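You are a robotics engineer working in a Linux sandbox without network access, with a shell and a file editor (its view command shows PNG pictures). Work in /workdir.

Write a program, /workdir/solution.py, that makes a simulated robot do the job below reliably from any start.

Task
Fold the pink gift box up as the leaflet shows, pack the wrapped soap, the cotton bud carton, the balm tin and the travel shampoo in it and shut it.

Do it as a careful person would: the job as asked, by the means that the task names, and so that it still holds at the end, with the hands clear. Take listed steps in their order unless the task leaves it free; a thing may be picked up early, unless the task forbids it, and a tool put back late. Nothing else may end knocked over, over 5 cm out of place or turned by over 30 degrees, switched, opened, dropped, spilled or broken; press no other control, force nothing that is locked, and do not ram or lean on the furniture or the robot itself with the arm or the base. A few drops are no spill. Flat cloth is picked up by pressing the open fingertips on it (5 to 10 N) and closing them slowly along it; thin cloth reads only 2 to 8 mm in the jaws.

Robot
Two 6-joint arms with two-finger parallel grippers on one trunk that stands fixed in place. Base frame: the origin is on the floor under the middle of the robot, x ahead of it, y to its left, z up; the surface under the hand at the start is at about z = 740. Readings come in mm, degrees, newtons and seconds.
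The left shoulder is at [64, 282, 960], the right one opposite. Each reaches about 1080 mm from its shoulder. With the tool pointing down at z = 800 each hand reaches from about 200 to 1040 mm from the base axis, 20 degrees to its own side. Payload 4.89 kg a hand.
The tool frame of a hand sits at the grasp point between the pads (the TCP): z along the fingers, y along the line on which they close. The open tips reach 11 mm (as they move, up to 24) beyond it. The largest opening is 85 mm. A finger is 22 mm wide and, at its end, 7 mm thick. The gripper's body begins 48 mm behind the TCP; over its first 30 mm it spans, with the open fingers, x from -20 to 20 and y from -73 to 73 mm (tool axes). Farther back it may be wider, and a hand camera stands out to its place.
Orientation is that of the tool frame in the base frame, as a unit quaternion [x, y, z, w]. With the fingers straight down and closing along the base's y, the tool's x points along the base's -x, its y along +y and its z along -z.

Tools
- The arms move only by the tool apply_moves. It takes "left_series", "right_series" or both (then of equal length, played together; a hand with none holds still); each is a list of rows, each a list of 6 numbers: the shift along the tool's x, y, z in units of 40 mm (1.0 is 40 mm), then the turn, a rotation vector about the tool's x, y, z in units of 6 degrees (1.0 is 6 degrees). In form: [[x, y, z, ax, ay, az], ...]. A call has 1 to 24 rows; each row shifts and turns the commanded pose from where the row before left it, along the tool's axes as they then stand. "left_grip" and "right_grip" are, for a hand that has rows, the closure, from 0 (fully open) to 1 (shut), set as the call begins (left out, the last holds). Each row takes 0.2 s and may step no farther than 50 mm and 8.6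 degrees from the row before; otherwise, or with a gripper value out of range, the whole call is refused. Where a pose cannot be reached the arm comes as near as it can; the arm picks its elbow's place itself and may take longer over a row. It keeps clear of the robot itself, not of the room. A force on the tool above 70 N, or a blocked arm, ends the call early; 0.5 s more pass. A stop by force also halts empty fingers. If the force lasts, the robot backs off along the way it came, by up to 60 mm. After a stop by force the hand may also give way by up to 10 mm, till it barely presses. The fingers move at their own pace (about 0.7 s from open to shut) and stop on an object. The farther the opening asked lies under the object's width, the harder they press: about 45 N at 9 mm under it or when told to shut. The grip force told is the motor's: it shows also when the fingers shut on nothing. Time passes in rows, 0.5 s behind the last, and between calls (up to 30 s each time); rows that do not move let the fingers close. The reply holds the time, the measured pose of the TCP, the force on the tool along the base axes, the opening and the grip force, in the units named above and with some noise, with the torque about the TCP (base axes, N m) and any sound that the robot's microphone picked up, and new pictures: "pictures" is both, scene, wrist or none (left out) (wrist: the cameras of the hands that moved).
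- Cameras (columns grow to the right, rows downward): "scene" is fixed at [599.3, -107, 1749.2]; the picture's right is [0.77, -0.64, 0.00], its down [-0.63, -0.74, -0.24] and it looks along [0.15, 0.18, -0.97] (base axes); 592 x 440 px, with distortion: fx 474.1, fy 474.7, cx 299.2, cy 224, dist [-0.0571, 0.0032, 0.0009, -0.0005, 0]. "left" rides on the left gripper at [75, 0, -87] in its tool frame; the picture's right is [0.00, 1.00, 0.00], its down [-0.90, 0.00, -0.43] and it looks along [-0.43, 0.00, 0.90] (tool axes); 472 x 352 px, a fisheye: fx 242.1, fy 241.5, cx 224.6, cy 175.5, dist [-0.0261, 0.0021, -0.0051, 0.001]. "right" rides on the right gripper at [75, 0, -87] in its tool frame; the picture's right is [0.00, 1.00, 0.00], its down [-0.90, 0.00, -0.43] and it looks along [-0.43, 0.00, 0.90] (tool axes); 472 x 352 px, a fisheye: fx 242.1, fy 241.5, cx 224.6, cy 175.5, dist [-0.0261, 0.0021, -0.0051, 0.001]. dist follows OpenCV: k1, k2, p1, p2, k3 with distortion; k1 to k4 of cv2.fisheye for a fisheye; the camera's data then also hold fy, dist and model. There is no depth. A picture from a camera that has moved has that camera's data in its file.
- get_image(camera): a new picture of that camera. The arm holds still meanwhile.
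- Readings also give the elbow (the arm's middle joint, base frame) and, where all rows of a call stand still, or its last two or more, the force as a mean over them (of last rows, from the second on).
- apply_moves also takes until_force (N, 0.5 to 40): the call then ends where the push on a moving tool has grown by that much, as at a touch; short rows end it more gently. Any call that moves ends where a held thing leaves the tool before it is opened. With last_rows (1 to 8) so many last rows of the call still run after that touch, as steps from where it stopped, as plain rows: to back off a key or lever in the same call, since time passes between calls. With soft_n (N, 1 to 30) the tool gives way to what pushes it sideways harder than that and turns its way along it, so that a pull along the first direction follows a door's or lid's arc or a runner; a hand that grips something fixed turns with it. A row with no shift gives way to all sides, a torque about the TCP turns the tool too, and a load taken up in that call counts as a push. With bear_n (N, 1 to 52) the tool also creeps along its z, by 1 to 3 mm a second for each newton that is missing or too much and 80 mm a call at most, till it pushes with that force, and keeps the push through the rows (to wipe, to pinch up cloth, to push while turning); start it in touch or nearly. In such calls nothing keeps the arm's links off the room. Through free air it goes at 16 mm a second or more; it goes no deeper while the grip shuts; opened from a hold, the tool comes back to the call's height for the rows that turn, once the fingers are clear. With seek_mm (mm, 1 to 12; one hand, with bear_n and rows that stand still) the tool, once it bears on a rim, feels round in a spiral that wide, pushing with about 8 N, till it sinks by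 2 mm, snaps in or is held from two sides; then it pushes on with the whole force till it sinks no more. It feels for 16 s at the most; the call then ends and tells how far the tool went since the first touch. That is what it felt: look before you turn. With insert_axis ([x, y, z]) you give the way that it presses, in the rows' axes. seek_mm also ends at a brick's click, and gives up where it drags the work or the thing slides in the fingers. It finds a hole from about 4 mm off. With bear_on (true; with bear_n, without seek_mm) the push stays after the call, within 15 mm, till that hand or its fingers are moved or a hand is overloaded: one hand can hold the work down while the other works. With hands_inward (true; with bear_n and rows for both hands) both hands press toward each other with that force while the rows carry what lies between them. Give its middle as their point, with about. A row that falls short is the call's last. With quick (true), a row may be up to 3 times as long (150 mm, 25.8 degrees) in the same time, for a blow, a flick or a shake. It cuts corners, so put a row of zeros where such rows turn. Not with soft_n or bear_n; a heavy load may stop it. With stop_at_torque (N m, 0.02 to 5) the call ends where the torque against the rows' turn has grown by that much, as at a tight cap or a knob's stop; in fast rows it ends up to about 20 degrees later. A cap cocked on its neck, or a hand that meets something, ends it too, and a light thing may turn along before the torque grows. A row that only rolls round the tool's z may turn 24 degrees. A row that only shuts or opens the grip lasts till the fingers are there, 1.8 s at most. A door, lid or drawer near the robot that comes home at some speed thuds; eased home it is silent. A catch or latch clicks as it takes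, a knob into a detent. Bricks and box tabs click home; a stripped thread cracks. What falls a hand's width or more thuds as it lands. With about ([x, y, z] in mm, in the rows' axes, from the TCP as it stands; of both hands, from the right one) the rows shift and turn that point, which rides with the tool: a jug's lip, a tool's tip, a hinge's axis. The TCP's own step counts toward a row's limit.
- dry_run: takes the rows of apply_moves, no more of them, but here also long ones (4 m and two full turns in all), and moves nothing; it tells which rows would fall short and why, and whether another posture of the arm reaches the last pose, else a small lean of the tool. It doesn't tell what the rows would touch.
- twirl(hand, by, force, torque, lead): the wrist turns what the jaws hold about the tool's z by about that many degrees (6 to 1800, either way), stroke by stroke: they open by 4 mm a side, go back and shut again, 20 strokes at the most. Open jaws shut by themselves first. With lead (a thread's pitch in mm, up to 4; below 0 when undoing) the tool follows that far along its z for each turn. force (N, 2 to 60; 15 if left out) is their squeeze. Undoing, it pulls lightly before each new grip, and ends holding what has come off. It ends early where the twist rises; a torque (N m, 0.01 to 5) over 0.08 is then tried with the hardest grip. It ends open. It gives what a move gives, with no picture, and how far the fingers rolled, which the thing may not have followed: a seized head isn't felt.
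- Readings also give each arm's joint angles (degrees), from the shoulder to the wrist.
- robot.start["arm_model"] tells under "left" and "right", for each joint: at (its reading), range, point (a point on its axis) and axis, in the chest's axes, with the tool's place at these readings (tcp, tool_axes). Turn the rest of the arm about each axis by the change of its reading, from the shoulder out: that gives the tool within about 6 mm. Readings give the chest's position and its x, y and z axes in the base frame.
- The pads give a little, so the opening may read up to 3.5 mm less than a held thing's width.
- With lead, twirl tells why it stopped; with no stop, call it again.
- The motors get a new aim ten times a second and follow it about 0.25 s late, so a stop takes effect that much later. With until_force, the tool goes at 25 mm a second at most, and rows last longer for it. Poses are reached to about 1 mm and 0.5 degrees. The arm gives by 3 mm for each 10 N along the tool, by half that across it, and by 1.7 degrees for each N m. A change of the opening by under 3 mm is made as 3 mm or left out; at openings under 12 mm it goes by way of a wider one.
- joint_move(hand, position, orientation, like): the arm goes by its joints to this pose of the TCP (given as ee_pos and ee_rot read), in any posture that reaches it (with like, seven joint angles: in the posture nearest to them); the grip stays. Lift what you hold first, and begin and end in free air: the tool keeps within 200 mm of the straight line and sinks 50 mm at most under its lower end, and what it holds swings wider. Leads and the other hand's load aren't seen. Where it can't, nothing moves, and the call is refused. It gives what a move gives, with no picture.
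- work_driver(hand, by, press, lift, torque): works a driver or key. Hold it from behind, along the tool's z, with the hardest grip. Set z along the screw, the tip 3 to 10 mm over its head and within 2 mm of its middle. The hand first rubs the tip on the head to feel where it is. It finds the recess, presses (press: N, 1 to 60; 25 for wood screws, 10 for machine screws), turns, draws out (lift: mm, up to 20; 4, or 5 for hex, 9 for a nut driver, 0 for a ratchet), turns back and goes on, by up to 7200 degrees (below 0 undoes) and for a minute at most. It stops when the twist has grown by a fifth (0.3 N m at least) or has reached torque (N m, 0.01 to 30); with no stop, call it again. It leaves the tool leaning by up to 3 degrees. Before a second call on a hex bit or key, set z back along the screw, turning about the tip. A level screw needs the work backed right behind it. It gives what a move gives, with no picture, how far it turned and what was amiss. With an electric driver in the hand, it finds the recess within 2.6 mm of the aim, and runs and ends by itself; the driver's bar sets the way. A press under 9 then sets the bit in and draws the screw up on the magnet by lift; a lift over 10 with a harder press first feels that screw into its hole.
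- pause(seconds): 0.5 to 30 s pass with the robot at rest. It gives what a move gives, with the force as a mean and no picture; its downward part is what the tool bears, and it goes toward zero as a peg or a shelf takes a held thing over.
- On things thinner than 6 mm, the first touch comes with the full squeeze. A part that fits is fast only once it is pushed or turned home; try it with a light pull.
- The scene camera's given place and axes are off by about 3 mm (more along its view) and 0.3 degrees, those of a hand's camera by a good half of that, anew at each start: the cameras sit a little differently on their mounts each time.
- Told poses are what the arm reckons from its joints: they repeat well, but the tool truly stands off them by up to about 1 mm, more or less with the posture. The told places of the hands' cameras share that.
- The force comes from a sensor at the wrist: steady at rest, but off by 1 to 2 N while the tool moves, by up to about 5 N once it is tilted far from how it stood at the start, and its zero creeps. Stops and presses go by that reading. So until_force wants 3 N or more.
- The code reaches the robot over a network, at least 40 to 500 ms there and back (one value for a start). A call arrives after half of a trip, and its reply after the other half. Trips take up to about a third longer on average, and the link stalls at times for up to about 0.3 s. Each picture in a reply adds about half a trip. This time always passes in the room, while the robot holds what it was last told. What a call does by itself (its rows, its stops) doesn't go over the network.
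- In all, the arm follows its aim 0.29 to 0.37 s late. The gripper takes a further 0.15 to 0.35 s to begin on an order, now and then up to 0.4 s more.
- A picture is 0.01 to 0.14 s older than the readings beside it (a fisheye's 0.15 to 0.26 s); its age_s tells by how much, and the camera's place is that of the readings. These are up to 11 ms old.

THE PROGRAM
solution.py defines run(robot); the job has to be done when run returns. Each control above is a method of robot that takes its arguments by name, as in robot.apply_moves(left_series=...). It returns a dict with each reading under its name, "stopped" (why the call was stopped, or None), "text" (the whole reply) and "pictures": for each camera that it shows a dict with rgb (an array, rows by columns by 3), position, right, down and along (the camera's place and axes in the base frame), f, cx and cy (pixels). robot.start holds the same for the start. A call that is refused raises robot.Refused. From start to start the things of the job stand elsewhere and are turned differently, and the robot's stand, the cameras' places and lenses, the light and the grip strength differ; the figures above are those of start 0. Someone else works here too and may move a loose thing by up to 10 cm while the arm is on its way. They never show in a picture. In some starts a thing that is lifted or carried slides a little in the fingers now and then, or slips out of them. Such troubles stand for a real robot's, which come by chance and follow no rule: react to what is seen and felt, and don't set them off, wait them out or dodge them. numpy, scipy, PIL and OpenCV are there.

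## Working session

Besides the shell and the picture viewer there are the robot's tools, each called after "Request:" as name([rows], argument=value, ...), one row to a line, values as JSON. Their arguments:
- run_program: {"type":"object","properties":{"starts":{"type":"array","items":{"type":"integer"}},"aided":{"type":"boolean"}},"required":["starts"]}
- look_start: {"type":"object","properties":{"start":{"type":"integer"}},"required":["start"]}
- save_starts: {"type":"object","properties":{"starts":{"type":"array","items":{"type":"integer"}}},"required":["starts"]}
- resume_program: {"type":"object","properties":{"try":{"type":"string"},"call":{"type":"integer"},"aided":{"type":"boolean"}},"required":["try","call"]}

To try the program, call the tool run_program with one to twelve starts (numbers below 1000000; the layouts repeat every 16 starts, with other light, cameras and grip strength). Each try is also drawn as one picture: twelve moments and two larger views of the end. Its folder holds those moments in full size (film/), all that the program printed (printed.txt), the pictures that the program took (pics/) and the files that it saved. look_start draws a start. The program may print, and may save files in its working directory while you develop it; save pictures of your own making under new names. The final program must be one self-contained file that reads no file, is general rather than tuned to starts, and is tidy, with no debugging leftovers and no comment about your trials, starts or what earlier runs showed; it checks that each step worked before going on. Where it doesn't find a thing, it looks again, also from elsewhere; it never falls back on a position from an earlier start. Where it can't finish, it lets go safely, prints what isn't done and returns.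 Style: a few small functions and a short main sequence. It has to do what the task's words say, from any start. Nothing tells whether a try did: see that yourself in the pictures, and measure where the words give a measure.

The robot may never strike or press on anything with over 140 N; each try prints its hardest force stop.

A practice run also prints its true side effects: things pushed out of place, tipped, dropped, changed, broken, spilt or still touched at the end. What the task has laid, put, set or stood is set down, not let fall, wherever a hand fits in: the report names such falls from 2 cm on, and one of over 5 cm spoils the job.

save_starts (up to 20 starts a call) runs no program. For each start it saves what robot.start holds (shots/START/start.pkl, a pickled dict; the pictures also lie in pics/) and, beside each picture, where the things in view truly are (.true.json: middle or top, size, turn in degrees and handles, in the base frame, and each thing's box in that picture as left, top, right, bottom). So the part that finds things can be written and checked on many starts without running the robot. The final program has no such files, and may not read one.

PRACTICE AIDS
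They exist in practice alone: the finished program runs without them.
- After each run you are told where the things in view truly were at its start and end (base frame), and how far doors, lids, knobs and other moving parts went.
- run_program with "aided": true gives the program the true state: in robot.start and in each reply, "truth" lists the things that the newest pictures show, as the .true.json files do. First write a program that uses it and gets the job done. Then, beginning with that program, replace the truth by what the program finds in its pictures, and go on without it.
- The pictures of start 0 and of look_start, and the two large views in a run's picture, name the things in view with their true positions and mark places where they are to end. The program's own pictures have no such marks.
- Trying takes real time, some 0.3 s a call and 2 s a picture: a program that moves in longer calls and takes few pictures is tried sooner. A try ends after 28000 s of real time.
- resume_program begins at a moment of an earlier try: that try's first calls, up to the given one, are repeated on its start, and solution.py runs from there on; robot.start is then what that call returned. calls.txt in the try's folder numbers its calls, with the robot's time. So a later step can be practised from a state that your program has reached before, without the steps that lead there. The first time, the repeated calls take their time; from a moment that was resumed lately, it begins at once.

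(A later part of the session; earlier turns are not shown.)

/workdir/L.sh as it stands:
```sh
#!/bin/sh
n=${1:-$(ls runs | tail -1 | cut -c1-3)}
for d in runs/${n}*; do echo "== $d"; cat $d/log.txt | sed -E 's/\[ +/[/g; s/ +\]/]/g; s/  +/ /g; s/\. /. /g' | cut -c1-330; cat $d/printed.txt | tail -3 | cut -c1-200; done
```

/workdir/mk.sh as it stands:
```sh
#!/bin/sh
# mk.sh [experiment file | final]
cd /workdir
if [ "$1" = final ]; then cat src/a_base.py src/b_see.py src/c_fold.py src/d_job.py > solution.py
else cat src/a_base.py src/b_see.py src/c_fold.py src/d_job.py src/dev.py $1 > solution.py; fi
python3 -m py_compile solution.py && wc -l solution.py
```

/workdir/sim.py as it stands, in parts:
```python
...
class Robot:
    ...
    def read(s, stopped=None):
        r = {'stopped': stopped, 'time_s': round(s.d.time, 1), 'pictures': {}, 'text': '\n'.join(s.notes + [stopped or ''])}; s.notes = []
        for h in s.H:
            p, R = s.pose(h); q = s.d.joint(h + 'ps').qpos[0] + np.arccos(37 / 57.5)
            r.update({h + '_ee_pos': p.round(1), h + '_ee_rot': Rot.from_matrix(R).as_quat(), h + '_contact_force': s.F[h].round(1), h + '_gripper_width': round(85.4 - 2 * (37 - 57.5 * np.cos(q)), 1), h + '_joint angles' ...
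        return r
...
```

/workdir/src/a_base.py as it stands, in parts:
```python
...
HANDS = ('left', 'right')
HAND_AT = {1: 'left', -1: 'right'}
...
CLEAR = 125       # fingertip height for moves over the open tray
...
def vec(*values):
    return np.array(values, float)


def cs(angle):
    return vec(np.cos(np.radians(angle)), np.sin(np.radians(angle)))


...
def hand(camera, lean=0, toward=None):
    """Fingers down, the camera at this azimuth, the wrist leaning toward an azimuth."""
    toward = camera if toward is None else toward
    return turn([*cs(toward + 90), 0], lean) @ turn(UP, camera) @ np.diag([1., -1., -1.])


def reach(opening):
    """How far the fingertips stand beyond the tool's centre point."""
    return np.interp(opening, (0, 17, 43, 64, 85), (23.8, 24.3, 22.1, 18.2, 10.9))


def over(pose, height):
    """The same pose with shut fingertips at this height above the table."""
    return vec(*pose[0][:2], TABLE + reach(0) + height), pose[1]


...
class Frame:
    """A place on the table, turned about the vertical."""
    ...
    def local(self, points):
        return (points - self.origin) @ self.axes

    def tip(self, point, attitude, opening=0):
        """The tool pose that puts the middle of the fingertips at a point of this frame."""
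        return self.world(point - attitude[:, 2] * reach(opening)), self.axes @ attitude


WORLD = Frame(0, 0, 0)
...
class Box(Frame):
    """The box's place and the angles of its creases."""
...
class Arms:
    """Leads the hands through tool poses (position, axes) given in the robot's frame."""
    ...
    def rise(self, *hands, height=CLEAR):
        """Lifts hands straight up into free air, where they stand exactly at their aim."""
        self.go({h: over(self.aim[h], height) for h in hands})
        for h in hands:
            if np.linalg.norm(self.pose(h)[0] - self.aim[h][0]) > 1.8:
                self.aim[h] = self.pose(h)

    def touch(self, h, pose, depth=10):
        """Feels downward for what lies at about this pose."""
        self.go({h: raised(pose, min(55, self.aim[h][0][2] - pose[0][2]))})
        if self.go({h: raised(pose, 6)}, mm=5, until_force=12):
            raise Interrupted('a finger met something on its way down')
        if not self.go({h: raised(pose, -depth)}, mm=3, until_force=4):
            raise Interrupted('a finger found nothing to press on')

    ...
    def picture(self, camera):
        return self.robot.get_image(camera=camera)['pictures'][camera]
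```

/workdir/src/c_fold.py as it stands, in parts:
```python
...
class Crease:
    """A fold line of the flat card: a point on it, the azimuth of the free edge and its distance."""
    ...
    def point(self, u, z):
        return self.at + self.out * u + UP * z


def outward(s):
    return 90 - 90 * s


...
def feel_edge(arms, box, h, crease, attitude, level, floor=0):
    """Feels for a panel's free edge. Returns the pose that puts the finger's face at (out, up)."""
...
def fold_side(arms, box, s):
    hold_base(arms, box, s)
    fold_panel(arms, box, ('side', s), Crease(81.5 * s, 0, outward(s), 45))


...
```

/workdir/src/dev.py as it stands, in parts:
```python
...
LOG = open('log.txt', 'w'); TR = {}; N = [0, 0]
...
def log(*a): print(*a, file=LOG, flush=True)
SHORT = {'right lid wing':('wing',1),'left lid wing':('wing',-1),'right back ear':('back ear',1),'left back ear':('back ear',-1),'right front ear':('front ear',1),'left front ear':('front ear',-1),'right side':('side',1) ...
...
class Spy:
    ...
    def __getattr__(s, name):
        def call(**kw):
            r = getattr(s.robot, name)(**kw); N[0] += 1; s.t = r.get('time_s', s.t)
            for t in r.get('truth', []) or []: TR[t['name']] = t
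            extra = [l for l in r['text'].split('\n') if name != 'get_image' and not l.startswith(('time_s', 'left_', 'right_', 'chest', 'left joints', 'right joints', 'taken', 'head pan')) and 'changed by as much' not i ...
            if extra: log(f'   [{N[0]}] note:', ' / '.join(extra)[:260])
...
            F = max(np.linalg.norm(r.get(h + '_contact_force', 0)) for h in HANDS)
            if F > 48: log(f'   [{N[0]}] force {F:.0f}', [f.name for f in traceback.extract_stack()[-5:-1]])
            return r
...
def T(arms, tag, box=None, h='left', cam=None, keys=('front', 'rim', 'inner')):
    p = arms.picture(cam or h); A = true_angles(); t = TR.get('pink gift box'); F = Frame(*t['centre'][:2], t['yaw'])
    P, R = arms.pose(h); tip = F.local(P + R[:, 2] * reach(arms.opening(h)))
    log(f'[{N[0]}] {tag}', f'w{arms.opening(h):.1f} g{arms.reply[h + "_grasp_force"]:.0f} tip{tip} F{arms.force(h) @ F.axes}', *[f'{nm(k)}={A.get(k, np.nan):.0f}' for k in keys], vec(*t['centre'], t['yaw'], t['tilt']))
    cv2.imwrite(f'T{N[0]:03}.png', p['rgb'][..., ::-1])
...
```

Request:
run_program(starts=[2,3,4,7], aided=true)

```text
start 2: the program ran to its end; ended at 646 s after 324 calls; force stops 2, the hardest at 72 N; side effects: none; picture: runs/027_start2/film.png
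truly, at the start (base frame, mm): pink gift box middle [623.0, -136.0, 741.0], turned 92.0 degrees; wrapped soap middle [679.0, 134.0, 749.0], turned 177.0 degrees; pink gift box inside top [621.0, -136.0, 743.0], turned 92.0 degrees; cotton bud carton middle [657.0, 367.0, 749.0], turned -39.0 degrees; balm tin middle [522.0, -422.0, 749.0], turned 56.0 degrees; travel shampoo middle [634.0, -316.0, 749.0], turned 82.0 degrees; pink gift box left front ear middle [721.0, -236.0, 741.0], turned to -0.0 degrees (shut 90.0, open 0.0); pink gift box left side middle [627.0, -240.0, 741.0], turned to 0.0 degrees (shut 90.0, open 0.0); pink gift box left back ear middle [536.0, -244.0, 741.0], turned to 0.0 degrees (shut 90.0, open 0.0); pink gift box right back ear middle [528.0, -36.0, 741.0], turned to 0.0 degrees (shut 90.0, open 0.0); pink gift box right side middle [619.0, -32.0, 741.0], turned to 0.0 degrees (shut 90.0, open 0.0); pink gift box front wall middle [715.0, -132.0, 741.0], turned to -0.0 degrees (shut 90.0, open 0.0); pink gift box right lid wing middle [438.0, -50.0, 741.0], turned to 0.0 degrees (shut 90.0, open 0.0); pink gift box wall top middle [740.0, -131.0, 741.0], turned to -0.0 degrees (shut 90.0, open 0.0); pink gift box inner wall middle [766.0, -130.0, 741.0], turned to 0.0 degrees (shut 90.0, open 0.0); pink gift box right front ear middle [713.0, -28.0, 741.0], turned to -0.0 degrees (shut 90.0, open 0.0)
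truly, at the end (base frame, mm): pink gift box middle [517.0, 76.0, 741.0], turned 91.0 degrees; wrapped soap middle [539.0, 321.0, 749.0], turned 180.0 degrees; pink gift box inside top [516.0, 76.0, 743.0], turned 91.0 degrees; cotton bud carton middle [657.0, 367.0, 749.0], turned -39.0 degrees; travel shampoo middle [634.0, -316.0, 749.0], turned 82.0 degrees; pink gift box right side middle [516.0, 158.0, 764.0], turned to 90.0 degrees (shut 90.0, open 0.0); pink gift box left side middle [518.0, -5.0, 764.0], turned to 90.0 degrees (shut 90.0, open 0.0); pink gift box left back ear middle [454.0, 19.0, 764.0], turned to 94.1 degrees (shut 90.0, open 0.0); pink gift box right back ear middle [453.0, 131.0, 764.0], turned to 94.6 degrees (shut 90.0, open 0.0); pink gift box left lid wing middle [343.0, -2.0, 781.0], turned to 94.3 degrees (shut 90.0, open 0.0); pink gift box right lid wing middle [341.0, 149.0, 781.0], turned to 94.6 degrees (shut 90.0, open 0.0); pink gift box wall top middle [583.0, 77.0, 786.0], turned to 94.8 degrees (shut 90.0, open 0.0); pink gift box back wall middle [426.0, 75.0, 746.0], turned to 11.7 degrees (shut 90.0, open 0.0); pink gift box inner wall middle [579.0, 77.0, 764.0], turned to 84.3 degrees (shut 90.0, open 0.0); pink gift box front wall middle [587.0, 77.0, 764.0], turned to 89.4 degrees (shut 90.0, open 0.0); pink gift box lid middle [341.0, 73.0, 764.0], turned to 0.1 degrees (shut 90.0, open 0.0)
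truly, parts that move: pink gift box left front ear turns from 90 (shut) to 0 (open) degrees: -0 at the start, -62.7 to 148.6 on the way, 89.6 at the end; pink gift box left side turns from 90 (shut) to 0 (open) degrees: 0 at the start, 0 to 155.8 on the way, 90 at the end; pink gift box left back ear turns from 90 (shut) to 0 (open) degrees: 0 at the start, -62.7 to 159.3 on the way, 94.1 at the end; pink gift box right back ear turns from 90 (shut) to 0 (open) degrees: 0 at the start, -63.8 to 160.6 on the way, 94.6 at the end; pink gift box right side turns from 90 (shut) to 0 (open) degrees: 0 at the start, 0 to 156.1 on the way, 90 at the end; pink gift box front wall turns from 90 (shut) to 0 (open) degrees: -0 at the start, -0 to 90.6 on the way, 89.4 at the end; pink gift box right lid wing turns from 90 (shut) to 0 (open) degrees: 0 at the start, 0 to 159.1 on the way, 94.6 at the end; pink gift box wall top turns from 90 (shut) to 0 (open) degrees: -0 at the start, -0 to 98.1 on the way, 94.8 at the end
Not done: folding a wing did not work

start 3: the program ran to its end; ended at 284 s after 154 calls; force stops 0; side effects: none; picture: runs/027_start3/film.png
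truly, at the start (base frame, mm): pink gift box middle [728.0, 180.0, 741.0], turned 169.0 degrees; wrapped soap middle [672.0, 456.0, 749.0], turned -45.0 degrees; pink gift box inside top [728.0, 178.0, 743.0], turned 169.0 degrees; cotton bud carton middle [864.0, 384.0, 749.0], turned 133.0 degrees; balm tin middle [825.0, -217.0, 749.0], turned -2.0 degrees; travel shampoo middle [690.0, -275.0, 749.0], turned 47.0 degrees; pink gift box lid flap middle [681.0, -76.0, 741.0], turned to 0.0 degrees (shut 90.0, open 0.0); pink gift box right lid wing middle [603.0, 19.0, 741.0], turned to 0.0 degrees (shut 90.0, open 0.0); pink gift box lid middle [696.0, 4.0, 741.0], turned to 0.0 degrees (shut 90.0, open 0.0); pink gift box right front ear middle [644.0, 291.0, 741.0], turned to -0.0 degrees (shut 90.0, open 0.0); pink gift box right back ear middle [610.0, 109.0, 741.0], turned to 0.0 degrees (shut 90.0, open 0.0); pink gift box right side middle [626.0, 199.0, 741.0], turned to 0.0 degrees (shut 90.0, open 0.0); pink gift box left lid wing middle [787.0, -16.0, 741.0], turned to 0.0 degrees (shut 90.0, open 0.0); pink gift box back wall middle [712.0, 89.0, 741.0], turned to -0.0 degrees (shut 90.0, open 0.0); pink gift box inner wall middle [755.0, 320.0, 741.0], turned to 0.0 degrees (shut 90.0, open 0.0); pink gift box wall top middle [750.0, 295.0, 741.0], turned to -0.0 degrees (shut 90.0, open 0.0)
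truly, at the end (base frame, mm): pink gift box middle [656.0, -1.0, 742.0], turned 91.0 degrees; pink gift box inside top [654.0, -1.0, 743.0], turned 91.0 degrees; cotton bud carton middle [864.0, 384.0, 749.0], turned 133.0 degrees; balm tin middle [825.0, -217.0, 749.0], turned -2.0 degrees; travel shampoo middle [700.0, -314.0, 749.0], turned 46.0 degrees; pink gift box right back ear middle [563.0, 101.0, 742.0], turned to 0.2 degrees (shut 90.0, open 0.0); pink gift box left back ear middle [567.0, -107.0, 742.0], turned to 0.5 degrees (shut 90.0, open 0.0); pink gift box right side middle [655.0, 103.0, 742.0], turned to 0.1 degrees (shut 90.0, open 0.0); pink gift box left side middle [658.0, -105.0, 742.0], turned to 0.0 degrees (shut 90.0, open 0.0); pink gift box left lid wing middle [477.0, -98.0, 742.0], turned to 0.0 degrees (shut 90.0, open 0.0); pink gift box right lid wing middle [474.0, 90.0, 742.0], turned to 0.1 degrees (shut 90.0, open 0.0); pink gift box back wall middle [564.0, -3.0, 742.0], turned to 0.0 degrees (shut 90.0, open 0.0); pink gift box right front ear middle [749.0, 104.0, 742.0], turned to 0.1 degrees (shut 90.0, open 0.0); pink gift box left front ear middle [752.0, -104.0, 742.0], turned to 0.1 degrees (shut 90.0, open 0.0); pink gift box lid middle [478.0, -4.0, 742.0], turned to -0.0 degrees (shut 90.0, open 0.0); pink gift box front wall middle [748.0, 0.0, 742.0], turned to 0.0 degrees (shut 90.0, open 0.0)
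truly, parts that move: pink gift box lid flap turns from 90 (shut) to 0 (open) degrees: 0 at the start, 0 to 0.2 on the way, 0.2 at the end; pink gift box right lid wing turns from 90 (shut) to 0 (open) degrees: 0 at the start, 0 to 0.1 on the way, 0.1 at the end; pink gift box lid turns from 90 (shut) to 0 (open) degrees: 0 at the start, 0 to 0 on the way, -0 at the end; pink gift box right front ear turns from 90 (shut) to 0 (open) degrees: -0 at the start, -0 to 0.1 on the way, 0.1 at the end; pink gift box right back ear turns from 90 (shut) to 0 (open) degrees: 0 at the start, 0 to 0.2 on the way, 0.2 at the end; pink gift box right side turns from 90 (shut) to 0 (open) degrees: 0 at the start, 0 to 0.1 on the way, 0.1 at the end; pink gift box left lid wing turns from 90 (shut) to 0 (open) degrees: 0 at the start, 0 to 0 on the way, 0 at the end; pink gift box back wall turns from 90 (shut) to 0 (open) degrees: -0 at the start, -0 to -0 on the way, 0 at the end
Not done: raising a side did not work

start 4: the program ran to its end; ended at 998 s after 495 calls; force stops 0; side effects: none; picture: runs/027_start4/film.png
truly, at the start (base frame, mm): pink gift box middle [679.0, -18.0, 741.0], turned -170.0 degrees; wrapped soap middle [525.0, 169.0, 749.0], turned 16.0 degrees; pink gift box inside top [679.0, -20.0, 743.0], turned -170.0 degrees; cotton bud carton middle [694.0, 390.0, 749.0], turned -18.0 degrees; balm tin middle [919.0, -285.0, 749.0], turned -46.0 degrees; travel shampoo middle [439.0, -204.0, 749.0], turned 84.0 degrees; pink gift box right lid wing middle [619.0, -213.0, 741.0], turned to 0.0 degrees (shut 90.0, open 0.0); pink gift box lid flap middle [726.0, -274.0, 741.0], turned to 0.0 degrees (shut 90.0, open 0.0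); pink gift box lid middle [711.0, -194.0, 741.0], turned to -0.0 degrees (shut 90.0, open 0.0); pink gift box right back ear middle [593.0, -127.0, 741.0], turned to 0.0 degrees (shut 90.0, open 0.0); pink gift box back wall middle [695.0, -109.0, 741.0], turned to -0.0 degrees (shut 90.0, open 0.0); pink gift box left lid wing middle [804.0, -179.0, 741.0], turned to 0.0 degrees (shut 90.0, open 0.0); pink gift box inner wall middle [653.0, 123.0, 741.0], turned to 0.0 degrees (shut 90.0, open 0.0); pink gift box right front ear middle [559.0, 56.0, 741.0], turned to -0.0 degrees (shut 90.0, open 0.0); pink gift box wall top middle [658.0, 97.0, 741.0], turned to -0.0 degrees (shut 90.0, open 0.0); pink gift box right side middle [576.0, -37.0, 741.0], turned to 0.0 degrees (shut 90.0, open 0.0)
truly, at the end (base frame, mm): pink gift box inside top [555.0, 66.0, 743.0], turned 90.0 degrees; pink gift box left lid wing middle [552.0, -10.0, 769.0], turned to 94.7 degrees (shut 90.0, open 0.0); pink gift box right side middle [557.0, 147.0, 764.0], turned to 90.4 degrees (shut 90.0, open 0.0); pink gift box left side middle [557.0, -15.0, 764.0], turned to 90.0 degrees (shut 90.0, open 0.0); pink gift box lid middle [550.0, 66.0, 786.0], turned to 93.5 degrees (shut 90.0, open 0.0); pink gift box back wall middle [487.0, 66.0, 764.0], turned to 87.3 degrees (shut 90.0, open 0.0); pink gift box wall top middle [623.0, 66.0, 786.0], turned to 94.8 degrees (shut 90.0, open 0.0); pink gift box inner wall middle [619.0, 66.0, 764.0], turned to 84.3 degrees (shut 90.0, open 0.0); pink gift box front wall middle [626.0, 66.0, 764.0], turned to 89.4 degrees (shut 90.0, open 0.0)
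truly, parts that move: pink gift box right lid wing turns from 90 (shut) to 0 (open) degrees: 0 at the start, 0 to 158.2 on the way, 94 at the end; pink gift box lid flap turns from 90 (shut) to 0 (open) degrees: 0 at the start, 0 to 96.5 on the way, 86.1 at the end; pink gift box lid turns from 90 (shut) to 0 (open) degrees: -0 at the start, -2.3 to 93.5 on the way, 93.5 at the end; pink gift box right back ear turns from 90 (shut) to 0 (open) degrees: 0 at the start, -60.2 to 160.3 on the way, 89.9 at the end; pink gift box back wall turns from 90 (shut) to 0 (open) degrees: -0 at the start, -0 to 90.8 on the way, 87.3 at the end; pink gift box left lid wing turns from 90 (shut) to 0 (open) degrees: 0 at the start, 0 to 159.3 on the way, 94.7 at the end; pink gift box inner wall turns from 90 (shut) to 0 (open) degrees: 0 at the start, 0 to 109.4 on the way, 84.3 at the end; pink gift box right front ear turns from 90 (shut) to 0 (open) degrees: -0 at the start, -60.2 to 150.1 on the way, 89.6 at the end
The box is folded, packed and shut.

start 7: the program ran to its end; ended at 342 s after 253 calls; force stops 0; side effects: none; picture: runs/027_start7/film.png
truly, at the start (base frame, mm): pink gift box middle [754.0, 7.0, 741.0], turned 62.0 degrees; wrapped soap middle [775.0, 273.0, 749.0], turned -41.0 degrees; pink gift box inside top [752.0, 8.0, 743.0], turned 62.0 degrees; cotton bud carton middle [904.0, 372.0, 749.0], turned -142.0 degrees; balm tin middle [644.0, -200.0, 749.0], turned 27.0 degrees; travel shampoo middle [808.0, -385.0, 749.0], turned 176.0 degrees; pink gift box right lid wing middle [637.0, 174.0, 741.0], turned to 0.0 degrees (shut 90.0, open 0.0); pink gift box lid flap middle [523.0, 127.0, 741.0], turned to 0.0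 degrees (shut 90.0, open 0.0); pink gift box lid middle [596.0, 89.0, 741.0], turned to 0.0 degrees (shut 90.0, open 0.0); pink gift box right back ear middle [721.0, 141.0, 741.0], turned to 0.0 degrees (shut 90.0, open 0.0); pink gift box left side middle [706.0, -85.0, 741.0], turned to 0.0 degrees (shut 90.0, open 0.0); pink gift box back wall middle [672.0, 50.0, 741.0], turned to -0.0 degrees (shut 90.0, open 0.0); pink gift box left front ear middle [789.0, -129.0, 741.0], turned to -0.0 degrees (shut 90.0, open 0.0); pink gift box left lid wing middle [550.0, 8.0, 741.0], turned to 0.0 degrees (shut 90.0, open 0.0); pink gift box left back ear middle [625.0, -43.0, 741.0], turned to 0.0 degrees (shut 90.0, open 0.0); pink gift box right side middle [802.0, 100.0, 741.0], turned to 0.0 degrees (shut 90.0, open 0.0)
truly, at the end (base frame, mm): pink gift box middle [754.0, 7.0, 741.0], turned 62.0 degrees; wrapped soap middle [775.0, 273.0, 749.0], turned -41.0 degrees; pink gift box inside top [752.0, 8.0, 743.0], turned 62.0 degrees; cotton bud carton middle [904.0, 372.0, 749.0], turned -142.0 degrees; balm tin middle [644.0, -196.0, 749.0], turned 29.0 degrees; pink gift box right back ear middle [721.0, 141.0, 741.0], turned to 0.0 degrees (shut 90.0, open 0.0); pink gift box left side middle [706.0, -85.0, 741.0], turned to 0.0 degrees (shut 90.0, open 0.0); pink gift box right lid wing middle [637.0, 174.0, 741.0], turned to 0.0 degrees (shut 90.0, open 0.0); pink gift box left front ear middle [789.0, -129.0, 741.0], turned to -0.0 degrees (shut 90.0, open 0.0); pink gift box back wall middle [672.0, 50.0, 741.0], turned to -0.0 degrees (shut 90.0, open 0.0); pink gift box right side middle [802.0, 100.0, 741.0], turned to 0.0 degrees (shut 90.0, open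 0.0); pink gift box left back ear middle [625.0, -43.0, 741.0], turned to 0.0 degrees (shut 90.0, open 0.0); pink gift box lid middle [596.0, 89.0, 741.0], turned to 0.0 degrees (shut 90.0, open 0.0); pink gift box front wall middle [835.0, -35.0, 741.0], turned to -0.0 degrees (shut 90.0, open 0.0); pink gift box wall top middle [858.0, -47.0, 741.0], turned to -0.0 degrees (shut 90.0, open 0.0); pink gift box lid flap middle [523.0, 127.0, 741.0], turned to 0.0 degrees (shut 90.0, open 0.0)
truly, parts that move: pink gift box right lid wing turns from 90 (shut) to 0 (open) degrees: 0 at the start, 0 to 0 on the way, 0 at the end; pink gift box lid flap turns from 90 (shut) to 0 (open) degrees: 0 at the start, 0 to 0 on the way, 0 at the end; pink gift box lid turns from 90 (shut) to 0 (open) degrees: 0 at the start, 0 to 0 on the way, 0 at the end; pink gift box right back ear turns from 90 (shut) to 0 (open) degrees: 0 at the start, 0 to 0 on the way, 0 at the end; pink gift box left side turns from 90 (shut) to 0 (open) degrees: 0 at the start, 0 to 0 on the way, 0 at the end; pink gift box back wall turns from 90 (shut) to 0 (open) degrees: -0 at the start, -0 to -0 on the way, -0 at the end; pink gift box left front ear turns from 90 (shut) to 0 (open) degrees: -0 at the start, -0 to -0 on the way, -0 at the end; pink gift box left lid wing turns from 90 (shut) to 0 (open) degrees: 0 at the start, 0 to 0 on the way, 0 at the end
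Looking again: the balm tin is not in the fingers
Looking again: the balm tin is not in the fingers
Looking again: the balm tin is not in the fingers
Looking again: the balm tin is not in the fingers
Looking again: the balm tin is not in the fingers
Looking again: the balm tin is not in the fingers
Looking again: the balm tin is not in the fingers
Looking again: the balm tin is not in the fingers
Looking again: the balm tin is not in the fingers
Looking again: the balm tin is not in the fingers
Looking again: the balm tin is not in the fingers
Looking again: the balm tin is not in the fingers
Looking again: the balm tin is not in the fingers
Looking again: the balm tin is not in the fingers
Not done: the box could not be brought to the edge of the table
```

```bash
cd /workdir && cat > S.sh <<'EOF'
#!/bin/sh
# short log: one line per step
n=${1:-$(ls runs | tail -1 | cut -c1-3)}
for d in runs/${n}*; do echo "== $d"; grep -v ' see ' $d/log.txt | sed -E 's/\[ +/[/g; s/ +\]/]/g; s/  +/ /g; s/\. /. /g; s/ t=[0-9]+ watch//; s/ off\[[^]]*\]//; s/ (be|fe)[+-]=0\/-[0-9]+//g' | awk '/^\[[0-9]+\] >/{printf "%s ", $0; next} /inside/{last=$0; next} {print} END{print last}' | sed -E 's/\[[0-9]+\] err/err/' | cut -c1-260; done
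EOF
chmod +x S.sh; ./S.sh 027
```

```text
== runs/027_start2
mount [-1.9 0. 1.6] [-0.7 1.8 0.1] station [503.5 87.9] [-2. 0. 3.] [-1.3 -0.3 -0.3] [-2.5 -1.5 0.] [5.5 -1.6 -0.1]
[14] t=10 survey err[0.3 -1.7 0.5]
[14] > park wrapped soap err[0.4 0.1 0.4]
[35] > drag err[-0.7 0.1 0.2]
[48] > drag err[-0.2 -0.2 0.7]
[61] > fold_side 1 err[-0.2 0.7 0.8] s+=99/92
[83] > fold_side -1 err[-1.1 1. 0.5] s-=100/92
[105] > fold_ears -1 err[-1.2 0.3 0.7] be-=94/94 fe-=95/86
[125] > fold_ears 1 err[-1.2 -0.2 0.5] be+=101/95 fe+=86/87
[145] > raise_front err[-0.7 0.1 0.4] front=39/42 rim=14/17 inner=11/1
[168] > roll_front  [188] note: heard: click, click
err[-1.1 -0.1 0.4] front=90/89 rim=97/95 inner=94/84 fe+=86/90 fe-=95/90
[195] > raise_back err[-1.4 0.8 0.] back=36/36
[212] > fold_flap err[-1.5 0.6 0.] back=6/7 flap=50/47
[235] > fold_wing -1 err[-1.9 0.3 -0.5] w-=94/94
[257] > fold_wing 1  [265] note: stops so far: 1, the hardest at 72 N / stopped in row 5 (left hand): the force on the tool passed its limit at 72 N (the readings are from after the stop); the commanded pose is now the measured one
 [266] note: stops so far: 1, the hardest at 72 N
 [267] note: stops so far: 1, the hardest at 72 N
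 [268] note: stops so far: 1, the hardest at 72 N
 [269] note: stops so far: 1, the hardest at 72 N
 [270] note: stops so far: 1, the hardest at 72 N
 [271] note: stops so far: 1, the hardest at 72 N
 [272] note: stops so far: 1, the hardest at 72 N
 [273] note: stops so far: 1, the hardest at 72 N
 [274] note: stops so far: 1, the hardest at 72 N
 [275] note: stops so far: 1, the hardest at 72 N
 [276] note: stops so far: 1, the hardest at 72 N
err[-1.7 1.4 0.4] w+=7/1 back=6/10
[279] > fold_wing 1  [280] note: stops so far: 1, the hardest at 72 N
 [281] note: stops so far: 1, the hardest at 72 N
 [282] note: stops so far: 1, the hardest at 72 N
 [283] note: stops so far: 1, the hardest at 72 N
 [284] note: stops so far: 1, the hardest at 72 N
 [285] note: stops so far: 1, the hardest at 72 N
 [286] note: stops so far: 1, the hardest at 72 N
 [287] note: stops so far: 2, the hardest at 72 N / stopped in row 5 (left hand): the force on the tool passed its limit at 70 N (the readings are from after the stop); the commanded pose is now the measured one
 [288] note: stops so far: 2, the hardest at 72 N
 [289] note: stops so far: 2, the hardest at 72 N
 [290] note: stops so far: 2, the hardest at 72 N
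 [291] note: stops so far: 2, the hardest at 72 N
 [292] note: stops so far: 2, the hardest at 72 N
 [293] note: stops so far: 2, the hardest at 72 N
 [294] note: stops so far: 2, the hardest at 72 N
 [295] note: stops so far: 2, the hardest at 72 N
 [296] note: stops so far: 2, the hardest at 72 N
 [297] note: stops so far: 2, the hardest at 72 N
 [298] note: stops so far: 2, the hardest at 72 N
err[-1.7 0.6 -0.6] w+=12/0
[301] > fold_wing 1  [302] note: stops so far: 2, the hardest at 72 N
 [303] note: stops so far: 2, the hardest at 72 N
 [304] note: stops so far: 2, the hardest at 72 N
 [305] note: stops so far: 2, the hardest at 72 N
 [306] note: stops so far: 2, the hardest at 72 N
 [307] note: stops so far: 2, the hardest at 72 N
 [308] note: stops so far: 2, the hardest at 72 N
 [309] note: stops so far: 2, the hardest at 72 N
 [310] note: stops so far: 2, the hardest at 72 N
 [311] note: stops so far: 2, the hardest at 72 N
 [312] note: stops so far: 2, the hardest at 72 N
 [313] note: stops so far: 2, the hardest at 72 N
 [314] note: stops so far: 2, the hardest at 72 N
 [315] note: stops so far: 2, the hardest at 72 N
 [316] note: stops so far: 2, the hardest at 72 N
 [317] note: stops so far: 2, the hardest at 72 N
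 [318] note: stops so far: 2, the hardest at 72 N
 [319] note: stops so far: 2, the hardest at 72 N
 [320] note: stops so far: 2, the hardest at 72 N
err[-1.4 0.3 0.1] w+=75/95
 [324] note: stops so far: 2, the hardest at 72 N
real 1139s

== runs/027_start3
mount [0.5 2. 2.7] [-1.7 0.7 4.7] station [650.5 0.] [1.5 -0.5 0.] [1.5 -0.5 2.] [1. -2. -0.] [5.5 -7.5 -2.]
[14] t=11 survey err[-0.4 0.3 0.5]
[14] > park travel shampoo err[1. -0.8 0.2]
[35] > drag err[-0.2 -1. -0.3]
[48] > drag err[0.2 -0.8 -0.2]
[61] > drag err[-0.7 -0.4 0.2]
[74] > drag err[-0.3 -0.8 0.]
[87] > fold_side 1 err[-0.5 -0.7 -0.1] s+=-3/0
[109] > fold_side 1 err[0.3 -1.6 -0.2] s+=-3/0
[131] > fold_side 1 err[0.2 -1.3 -0.4] s+=-3/0
real 476s

== runs/027_start4
mount [1.3 0.9 -6.4] [1.2 -0.2 -2.9] station [545. 63.] [-2.8 -0.8 -0.1] [-2.5 -0.5 -0.4] [0. -1. -0.] [7. -2. 6.]
[14] t=11 survey err[-2.8 -1.8 0.3]
[14] > park wrapped soap err[-0.6 0.1 0.2]
[35] > park travel shampoo err[-0.2 0.2 0.2]
[56] > drag err[-0.1 0.2 0.3]
[69] > drag err[-1. -0. -0.2]
[82] > drag err[-0.6 -0.7 -0.5]
[95] > drag err[-1.5 -0.4 -0.4]
[108] > fold_side 1 err[-1.8 0.2 -0.1] s+=101/92
[130] > fold_side -1 err[-0.9 0.2 -0.1] s-=-6/0
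[152] > fold_side -1 err[-1.3 -0.1 -0.4] s-=98/91
[174] > fold_ears -1 err[-2.2 -0.2 -0.4] be-=97/95 fe-=89/87
[194] > fold_ears 1 err[-1.8 -0.4 -0.4] be+=93/95 fe+=88/87
[214] > raise_front err[-1.1 -0.3 -0.5] front=45/49 rim=10/4 inner=5/1
[237] > roll_front  [256] note: heard: click, click
err[-1.6 0.3 -0.3] front=89/89 rim=93/95 inner=90/84 fe-=89/90
[263] > raise_back err[-1. 0.4 0.3] back=36/36
[280] > fold_flap err[-1.5 -0.3 -0.6] back=6/7 flap=46/46
[303] > fold_wing -1 err[-1.9 -0.4 -0.8] w-=94/95
[325] > fold_wing 1 err[-2.5 0.2 -0.4] w+=87/94 back=6/9
[347] > raise_back err[-0.3 -0.4 -0.6] back=45/45
[365] > fetch wrapped soap err[-1.3 0.1 -0.7]
[391] > fetch cotton bud carton err[-1.2 -0.4 -0.9]
[419] > fetch balm tin err[-1.3 0.4 -0.7]
[445] > fetch travel shampoo err[-1.3 0.2 -0.5]
[471] > shut err[-0.8 -0. 0.2] back=89/87 lid=99/94 flap=94/86 be+=93/90 be-=97/90
real 1811s
 inside wrap[37 23 12 89 0] cott[-29 38 12 0 0] balm[37 -30 12 43 0] trav[-36 -16 12 -90 1]
== runs/027_start7
mount [-1.6 -1.3 -0.1] [0.7 -0.3 0.1] station [649.5 0.] [-1. 0. -4.] [-0.6 -1. 0.7] [0. -2. 0.] [1. 4. 4.]
[14] t=8 survey err[-1.4 0.7 0.7]
[14] > park balm tin [25] INTERRUPTED the balm tin is not in the fingers ['park:918', 'pick_up:808']
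err[0.4 1.3 0.6]
[31] > park balm tin [42] INTERRUPTED the balm tin is not in the fingers ['park:918', 'pick_up:808']
err[0.5 1. 0.6]
[48] > park balm tin [59] INTERRUPTED the balm tin is not in the fingers ['park:918', 'pick_up:808']
err[0.5 0.9 0.6]
[65] > park balm tin [76] INTERRUPTED the balm tin is not in the fingers ['park:918', 'pick_up:808']
err[0.3 0.8 0.6]
[82] > park balm tin [93] INTERRUPTED the balm tin is not in the fingers ['park:918', 'pick_up:808']
err[0.5 1.1 0.6]
[99] > park balm tin [110] INTERRUPTED the balm tin is not in the fingers ['park:918', 'pick_up:808']
err[0.5 1.1 0.6]
[116] > park balm tin [127] INTERRUPTED the balm tin is not in the fingers ['park:918', 'pick_up:808']
err[0.5 1. 0.6]
[133] > park balm tin [144] INTERRUPTED the balm tin is not in the fingers ['park:918', 'pick_up:808']
err[0.5 1. 0.6]
[150] > park balm tin [161] INTERRUPTED the balm tin is not in the fingers ['park:918', 'pick_up:808']
err[0.4 1.1 0.7]
[167] > park balm tin [178] INTERRUPTED the balm tin is not in the fingers ['park:918', 'pick_up:808']
err[0.4 1.1 0.7]
[184] > park balm tin [195] INTERRUPTED the balm tin is not in the fingers ['park:918', 'pick_up:808']
err[0.6 0.9 0.5]
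[201] > park balm tin [212] INTERRUPTED the balm tin is not in the fingers ['park:918', 'pick_up:808']
err[0.4 1.1 0.6]
[218] > park balm tin [229] INTERRUPTED the balm tin is not in the fingers ['park:918', 'pick_up:808']
err[0.7 0.8 0.6]
[235] > park balm tin [246] INTERRUPTED the balm tin is not in the fingers ['park:918', 'pick_up:808']
err[0.5 0.7 0.6]
real 396s
```

```bash
cd /workdir
python3 - <<'EOF'
p='src/dev.py'; s=open(p).read()
s=s.replace("and 'changed by as much' not in l","and 'changed by as much' not in l and 'stops so far' not in l")
s=s.replace("""            F = max(np.linalg""","""            if name != 'get_image':
                st = [f for f in traceback.extract_stack() if f.name not in ('call', 'go', 'g', '_attempt')][-2:]
                def hand_(h):
                    R = Rotation.from_quat(r[h + '_ee_rot']).as_matrix(); w = r[h + '_gripper_width']; F = TRACE_FRAME[0]
                    return f"{h[0].upper()}{F.local(np.array(r[h + '_ee_pos']) + R[:, 2] * reach(w))} F{np.array(r[h + '_contact_force']) @ F.axes} w{w:.1f} g{r[h + '_grasp_force']:.0f}"
                print(N[0], f'{s.t:.1f}', '>'.join(f'{f.name}:{f.lineno}' for f in st), *map(hand_, HANDS), 'STOP' * bool(r['stopped']), file=TRACE, flush=True)
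            if 'pink gift box' in TR: TRACE_FRAME[0] = Frame(*TR['pink gift box']['centre'][:2], TR['pink gift box']['yaw'])
            F = max(np.linalg""")
s=s.replace("def log(*a)","TRACE = open('trace.txt', 'w'); TRACE_FRAME = [WORLD]\ndef log(*a)")
open(p,'w').write(s)
EOF
cat > TR.sh <<'EOF'
#!/bin/sh
# TR.sh run_dir from to
awk -v a=$2 -v b=$3 '$1>=a && $1<=b' runs/$1/trace.txt | sed -E 's/\[ +/[/g; s/ +\]/]/g; s/  +/ /g; s/\. /. /g'
EOF
chmod +x TR.sh
cat > x4.py <<'EOF'
def experiment(robot):
    arms = Arms(Spy(robot)); arms.picture('left'); t = TR['pink gift box']; b = Box(*t['centre'][:2], t['yaw'])
    _go = arms.go
    def go(ways, *a, **k):
        r = _go(ways, *a, **k)
        if traceback.extract_stack()[-2].name in ('prise', 'feel_edge', 'fold_panel'): T(arms, 'p', keys=[('side', 1)])
        return r
    arms.go = go
    fold_side(arms, b, 1)
EOF
./mk.sh x4.py; sed -n 82,88p runs/027_start3/calls.txt | tr '\n' ';'
```

```text
1136 solution.py
82 122.2 s apply_moves;83 125.9 s apply_moves;84 127.1 s pause;85 127.3 s get_image;86 127.7 s get_image;87 128.2 s get_image;88 130.3 s apply_moves;
```

Request:
resume_program(try="027_start3", call=84, aided=true)

```text
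start 3: the program ran to its end; ended at 173 s after 24 calls; force stops 0; side effects: gift box is still touched; picture: runs/028_start3/film.png
truly, at the start (base frame, mm): pink gift box middle [728.0, 180.0, 741.0], turned 169.0 degrees; wrapped soap middle [672.0, 456.0, 749.0], turned -45.0 degrees; pink gift box inside top [728.0, 178.0, 743.0], turned 169.0 degrees; cotton bud carton middle [864.0, 384.0, 749.0], turned 133.0 degrees; balm tin middle [825.0, -217.0, 749.0], turned -2.0 degrees; travel shampoo middle [690.0, -275.0, 749.0], turned 47.0 degrees; pink gift box lid flap middle [681.0, -76.0, 741.0], turned to 0.0 degrees (shut 90.0, open 0.0); pink gift box right lid wing middle [603.0, 19.0, 741.0], turned to 0.0 degrees (shut 90.0, open 0.0); pink gift box lid middle [696.0, 4.0, 741.0], turned to 0.0 degrees (shut 90.0, open 0.0); pink gift box right front ear middle [644.0, 291.0, 741.0], turned to -0.0 degrees (shut 90.0, open 0.0); pink gift box right back ear middle [610.0, 109.0, 741.0], turned to 0.0 degrees (shut 90.0, open 0.0); pink gift box right side middle [626.0, 199.0, 741.0], turned to 0.0 degrees (shut 90.0, open 0.0); pink gift box left lid wing middle [787.0, -16.0, 741.0], turned to 0.0 degrees (shut 90.0, open 0.0); pink gift box back wall middle [712.0, 89.0, 741.0], turned to -0.0 degrees (shut 90.0, open 0.0); pink gift box inner wall middle [755.0, 320.0, 741.0], turned to 0.0 degrees (shut 90.0, open 0.0); pink gift box wall top middle [750.0, 295.0, 741.0], turned to -0.0 degrees (shut 90.0, open 0.0)
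truly, at the end (base frame, mm): pink gift box middle [654.0, 0.0, 741.0], turned 91.0 degrees; wrapped soap middle [672.0, 456.0, 749.0], turned -45.0 degrees; pink gift box inside top [652.0, 0.0, 743.0], turned 91.0 degrees; cotton bud carton middle [864.0, 384.0, 749.0], turned 133.0 degrees; balm tin middle [825.0, -217.0, 749.0], turned -2.0 degrees; travel shampoo middle [700.0, -314.0, 749.0], turned 46.0 degrees; pink gift box right side middle [651.0, 105.0, 742.0], turned to 0.0 degrees (shut 90.0, open 0.0); pink gift box left side middle [656.0, -104.0, 742.0], turned to 0.0 degrees (shut 90.0, open 0.0); pink gift box front wall middle [745.0, 2.0, 742.0], turned to 0.0 degrees (shut 90.0, open 0.0); pink gift box right back ear middle [560.0, 102.0, 742.0], turned to 0.2 degrees (shut 90.0, open 0.0); pink gift box back wall middle [562.0, -2.0, 742.0], turned to 0.0 degrees (shut 90.0, open 0.0); pink gift box left back ear middle [565.0, -105.0, 742.0], turned to 0.5 degrees (shut 90.0, open 0.0); pink gift box right front ear middle [746.0, 106.0, 742.0], turned to 0.1 degrees (shut 90.0, open 0.0); pink gift box left front ear middle [750.0, -102.0, 742.0], turned to 0.1 degrees (shut 90.0, open 0.0); pink gift box wall top middle [771.0, 3.0, 742.0], turned to 0.4 degrees (shut 90.0, open 0.0); pink gift box inner wall middle [797.0, 3.0, 742.0], turned to -0.0 degrees (shut 90.0, open 0.0)
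truly, parts that move: pink gift box lid flap turns from 90 (shut) to 0 (open) degrees: 0 at the start, 0 to 0.2 on the way, 0.2 at the end; pink gift box right lid wing turns from 90 (shut) to 0 (open) degrees: 0 at the start, 0 to 0.1 on the way, 0.1 at the end; pink gift box lid turns from 90 (shut) to 0 (open) degrees: 0 at the start, 0 to 0 on the way, -0 at the end; pink gift box right front ear turns from 90 (shut) to 0 (open) degrees: -0 at the start, -0 to 0.1 on the way, 0.1 at the end; pink gift box right back ear turns from 90 (shut) to 0 (open) degrees: 0 at the start, 0 to 0.2 on the way, 0.2 at the end; pink gift box right side turns from 90 (shut) to 0 (open) degrees: 0 at the start, 0 to 0.1 on the way, 0 at the end; pink gift box left lid wing turns from 90 (shut) to 0 (open) degrees: 0 at the start, 0 to 0 on the way, 0 at the end; pink gift box back wall turns from 90 (shut) to 0 (open) degrees: -0 at the start, -0 to -0 on the way, 0 at the end
```

```bash
cd /workdir && ./L.sh 028; ./TR.sh 028_start3 0 40 | cut -c1-200
```

```text
== runs/028_start3
[11] p w0.0 g36 tip[145.6 -0.7 1.8] F[0.4 0.3 -0.2] s+=0 [652. 1. 741. 91. 0.]
[13] p w0.0 g36 tip[137.9 0.4 1.3] F[0.5 0.4 0.] s+=0 [652. 1. 741. 91. 0.]
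[15] p w0.0 g35 tip[130. 0.5 15.] F[0. 0.1 -0.1] s+=0 [653. 0. 741. 91. 0.]
[17] p w0.0 g35 tip[142.9 0.4 0.1] F[-0.6 -0.2 2.] s+=0 [653. 0. 741. 91. 0.]
[19] p w0.0 g35 tip[113.4 0.5 34.5] F[-0. -0.2 0.1] s+=0 [653. 0. 741. 91. 0.]
[21] p w0.0 g35 tip[61.8 0.3 14.1] F[0.1 0.2 0.3] s+=0 [653. 0. 741. 91. 0.]
[24] p w0.0 g36 tip[120.3 0.5 34.] F[-0.2 0.5 0.1] s+=0 [654. 0. 741. 91. 0.]
real 100s
2 129.1 fold_side:513>hold_base:507 L[144.7 -0.5 125.] F[0. 0.6 0.] w0.0 g35 R[-41.7 -0.2 126.4] F[-0. -0.4 1.] w0.0 g31 
3 130.4 hold:240>touch:232 L[144.7 -0.3 125.1] F[0. 0.7 -0.1] w0.0 g36 R[-41.9 -0.4 61.5] F[-0.3 -0.7 0.8] w0.0 g31 
4 133.3 hold:240>touch:233 L[144.7 -0.4 125.1] F[-0.2 0.3 -0.2] w0.0 g36 R[-42.4 0.3 12.4] F[0.2 -0.5 0.8] w0.0 g32 
5 135.0 hold:240>touch:235 L[144.7 -0.4 125.1] F[0. 0.3 0.4] w0.0 g35 R[-42.1 -0.5 6.7] F[-0. -0.5 2.] w0.0 g34 STOP
6 136.8 hold_base:509>hold:241 L[144.8 0.3 125.6] F[0.1 0.7 0.2] w0.0 g35 R[-42.1 -0.4 6.] F[-1.8 8.3 32.2] w0.0 g34 
7 138.1 prise:482>touch:232 L[145.1 -0.5 57.4] F[0.2 -0.3 0.4] w0.0 g36 R[-42.1 -0.4 6.] F[-1.8 7.7 32.2] w0.0 g34 
8 141.0 prise:482>touch:233 L[145.4 -0.7 8.9] F[-0.3 0.2 0.5] w0.0 g35 R[-42.1 -0.5 6.] F[-1.5 7.5 32.2] w0.0 g34 
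9 142.9 prise:482>touch:235 L[145. -0.2 0.1] F[-0.1 -0.7 1.8] w0.0 g36 R[-42.1 -0.7 6.] F[-1.3 7.3 31.8] w0.0 g34 STOP
10 144.1 prise:484>feel_edge:464 L[145.6 -0.7 1.8] F[0.4 0.3 -0.2] w0.0 g36 R[-42. -0.8 6.] F[-1.2 6.9 31.8] w0.0 g34 
12 146.9 prise:484>feel_edge:465 L[137.9 0.4 1.3] F[0.5 0.4 0.] w0.0 g36 R[-42. -0.9 6.] F[-1.1 6.6 31.6] w0.0 g34 STOP
14 150.3 fold_panel:495>prise:486 L[129. -0.5 15.] F[0. 0.1 -0.1] w0.0 g35 R[-43.2 -1.5 6.1] F[-2. 4.6 31.3] w0.0 g34 
16 152.7 fold_panel:495>prise:487 L[142.9 0.4 0.1] F[-0.6 -0.2 2.] w0.0 g35 R[-42.1 -0.7 6.1] F[-2.5 4.2 31.4] w0.0 g34 
18 156.1 fold_side:514>fold_panel:497 L[113.4 0.5 34.5] F[-0. -0.2 0.1] w0.0 g35 R[-42.1 -0.8 6.1] F[-2.5 4.3 31.4] w0.0 g34 
20 160.2 fold_side:514>fold_panel:498 L[61.8 0.3 14.1] F[0.1 0.2 0.3] w0.0 g35 R[-42.1 -0.9 6.1] F[-2.1 3.8 31.1] w0.0 g34 
22 169.2 fold_panel:499>pause:178 L[61.8 0.2 14.1] F[-0.1 0.4 -0.1] w0.0 g36 R[-41.9 -1.1 6.1] F[-1.8 2.9 30.8] w0.0 g34 
23 173.0 fold_side:514>fold_panel:501 L[120.3 0.5 34.] F[-0.2 0.5 0.1] w0.0 g36 R[-42. -0.5 6.] F[-1.5 2.9 31.2] w0.0 g34 
```

```bash
cd /workdir && cat > x4.py <<'EOF'
def experiment(robot):
    arms = Arms(Spy(robot)); arms.picture('left')
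    for s, deep, hold in ((1, 5.5, 32), (-1, 8, 45)):
        t = TR['pink gift box']; box = Box(*t['centre'][:2], t['yaw']); h = HAND_AT[s]
        holder = box.tip(vec(-42 * s, 0, 6), hand(outward(-s), 20))
        arms.go({HAND_AT[s]: box.tip(vec(145 * s, 0, CLEAR), hand(outward(s))), HAND_AT[-s]: over(holder, CLEAR)}, opening=0)
        arms.hold(HAND_AT[-s], holder, hold)
        crease = Crease(81.5 * s, 0, outward(s), 45); attitude = hand(outward(s)); length = 45
        beside = box.tip(crease.point(length + 19, 2), attitude)
        arms.touch(h, beside, 7)
        floor = arms.aim[h][0][2] - beside[0][2] + 2
        face = feel_edge(arms, box, h, crease, attitude, floor + 1.2, floor)
        arms.go({h: [face(length + 3, 0), face(length + 2, -1)]}, mm=4)
        for u in np.linspace(0, deep, 3)[1:]:
            arms.go({h: [face(length - u, -1)] * 2}, mm=4); T(arms, f'push{u}', h=h, keys=[('side', s)])
        for a in (2, 4, 7, 10, 14, 18, 22):
            arms.go({h: face(*(length - deep) * cs(a))}, mm=4); T(arms, f'arc{a}', h=h, keys=[('side', s)])
        arms.go({h: face(length + 8, 10)}, mm=4); T(arms, 'off', h=h, keys=[('side', s)])
        arms.rise(*HANDS)
EOF
./mk.sh x4.py
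```

```text
1146 solution.py
```

Request:
resume_program(try="027_start3", call=84, aided=true)

```text
start 3: the program ran to its end; ended at 206 s after 65 calls; force stops 0; side effects: none; picture: runs/029_start3/film.png
truly, at the start (base frame, mm): pink gift box middle [728.0, 180.0, 741.0], turned 169.0 degrees; wrapped soap middle [672.0, 456.0, 749.0], turned -45.0 degrees; pink gift box inside top [728.0, 178.0, 743.0], turned 169.0 degrees; cotton bud carton middle [864.0, 384.0, 749.0], turned 133.0 degrees; balm tin middle [825.0, -217.0, 749.0], turned -2.0 degrees; travel shampoo middle [690.0, -275.0, 749.0], turned 47.0 degrees; pink gift box lid flap middle [681.0, -76.0, 741.0], turned to 0.0 degrees (shut 90.0, open 0.0); pink gift box right lid wing middle [603.0, 19.0, 741.0], turned to 0.0 degrees (shut 90.0, open 0.0); pink gift box lid middle [696.0, 4.0, 741.0], turned to 0.0 degrees (shut 90.0, open 0.0); pink gift box right front ear middle [644.0, 291.0, 741.0], turned to -0.0 degrees (shut 90.0, open 0.0); pink gift box right back ear middle [610.0, 109.0, 741.0], turned to 0.0 degrees (shut 90.0, open 0.0); pink gift box right side middle [626.0, 199.0, 741.0], turned to 0.0 degrees (shut 90.0, open 0.0); pink gift box left lid wing middle [787.0, -16.0, 741.0], turned to 0.0 degrees (shut 90.0, open 0.0); pink gift box back wall middle [712.0, 89.0, 741.0], turned to -0.0 degrees (shut 90.0, open 0.0); pink gift box inner wall middle [755.0, 320.0, 741.0], turned to 0.0 degrees (shut 90.0, open 0.0); pink gift box wall top middle [750.0, 295.0, 741.0], turned to -0.0 degrees (shut 90.0, open 0.0)
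truly, at the end (base frame, mm): pink gift box middle [653.0, 2.0, 742.0], turned 91.0 degrees; wrapped soap middle [672.0, 456.0, 749.0], turned -45.0 degrees; pink gift box inside top [652.0, 2.0, 743.0], turned 91.0 degrees; cotton bud carton middle [864.0, 384.0, 749.0], turned 133.0 degrees; balm tin middle [825.0, -217.0, 749.0], turned -2.0 degrees; travel shampoo middle [700.0, -314.0, 749.0], turned 46.0 degrees; pink gift box right side middle [651.0, 106.0, 742.0], turned to 0.1 degrees (shut 90.0, open 0.0); pink gift box left side middle [655.0, -102.0, 743.0], turned to 3.0 degrees (shut 90.0, open 0.0); pink gift box back wall middle [562.0, 0.0, 742.0], turned to 0.0 degrees (shut 90.0, open 0.0); pink gift box front wall middle [745.0, 3.0, 742.0], turned to 0.0 degrees (shut 90.0, open 0.0); pink gift box right back ear middle [560.0, 104.0, 742.0], turned to 0.2 degrees (shut 90.0, open 0.0); pink gift box left back ear middle [564.0, -104.0, 743.0], turned to 0.5 degrees (shut 90.0, open 0.0); pink gift box right front ear middle [746.0, 108.0, 742.0], turned to 0.1 degrees (shut 90.0, open 0.0); pink gift box left front ear middle [750.0, -100.0, 743.0], turned to 0.1 degrees (shut 90.0, open 0.0); pink gift box wall top middle [771.0, 4.0, 742.0], turned to 0.4 degrees (shut 90.0, open 0.0); pink gift box inner wall middle [797.0, 4.0, 742.0], turned to -0.0 degrees (shut 90.0, open 0.0)
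truly, parts that move: pink gift box lid flap turns from 90 (shut) to 0 (open) degrees: 0 at the start, 0 to 0 on the way, 0 at the end; pink gift box right lid wing turns from 90 (shut) to 0 (open) degrees: 0 at the start, 0 to 0.1 on the way, 0.1 at the end; pink gift box lid turns from 90 (shut) to 0 (open) degrees: 0 at the start, 0 to 0 on the way, -0 at the end; pink gift box right front ear turns from 90 (shut) to 0 (open) degrees: -0 at the start, -0 to 0.1 on the way, 0.1 at the end; pink gift box right back ear turns from 90 (shut) to 0 (open) degrees: 0 at the start, 0 to 0.2 on the way, 0.2 at the end; pink gift box right side turns from 90 (shut) to 0 (open) degrees: 0 at the start, 0 to 13.8 on the way, 0.1 at the end; pink gift box left lid wing turns from 90 (shut) to 0 (open) degrees: 0 at the start, 0 to 0 on the way, 0 at the end; pink gift box back wall turns from 90 (shut) to 0 (open) degrees: -0 at the start, -0 to -0 on the way, 0 at the end
```

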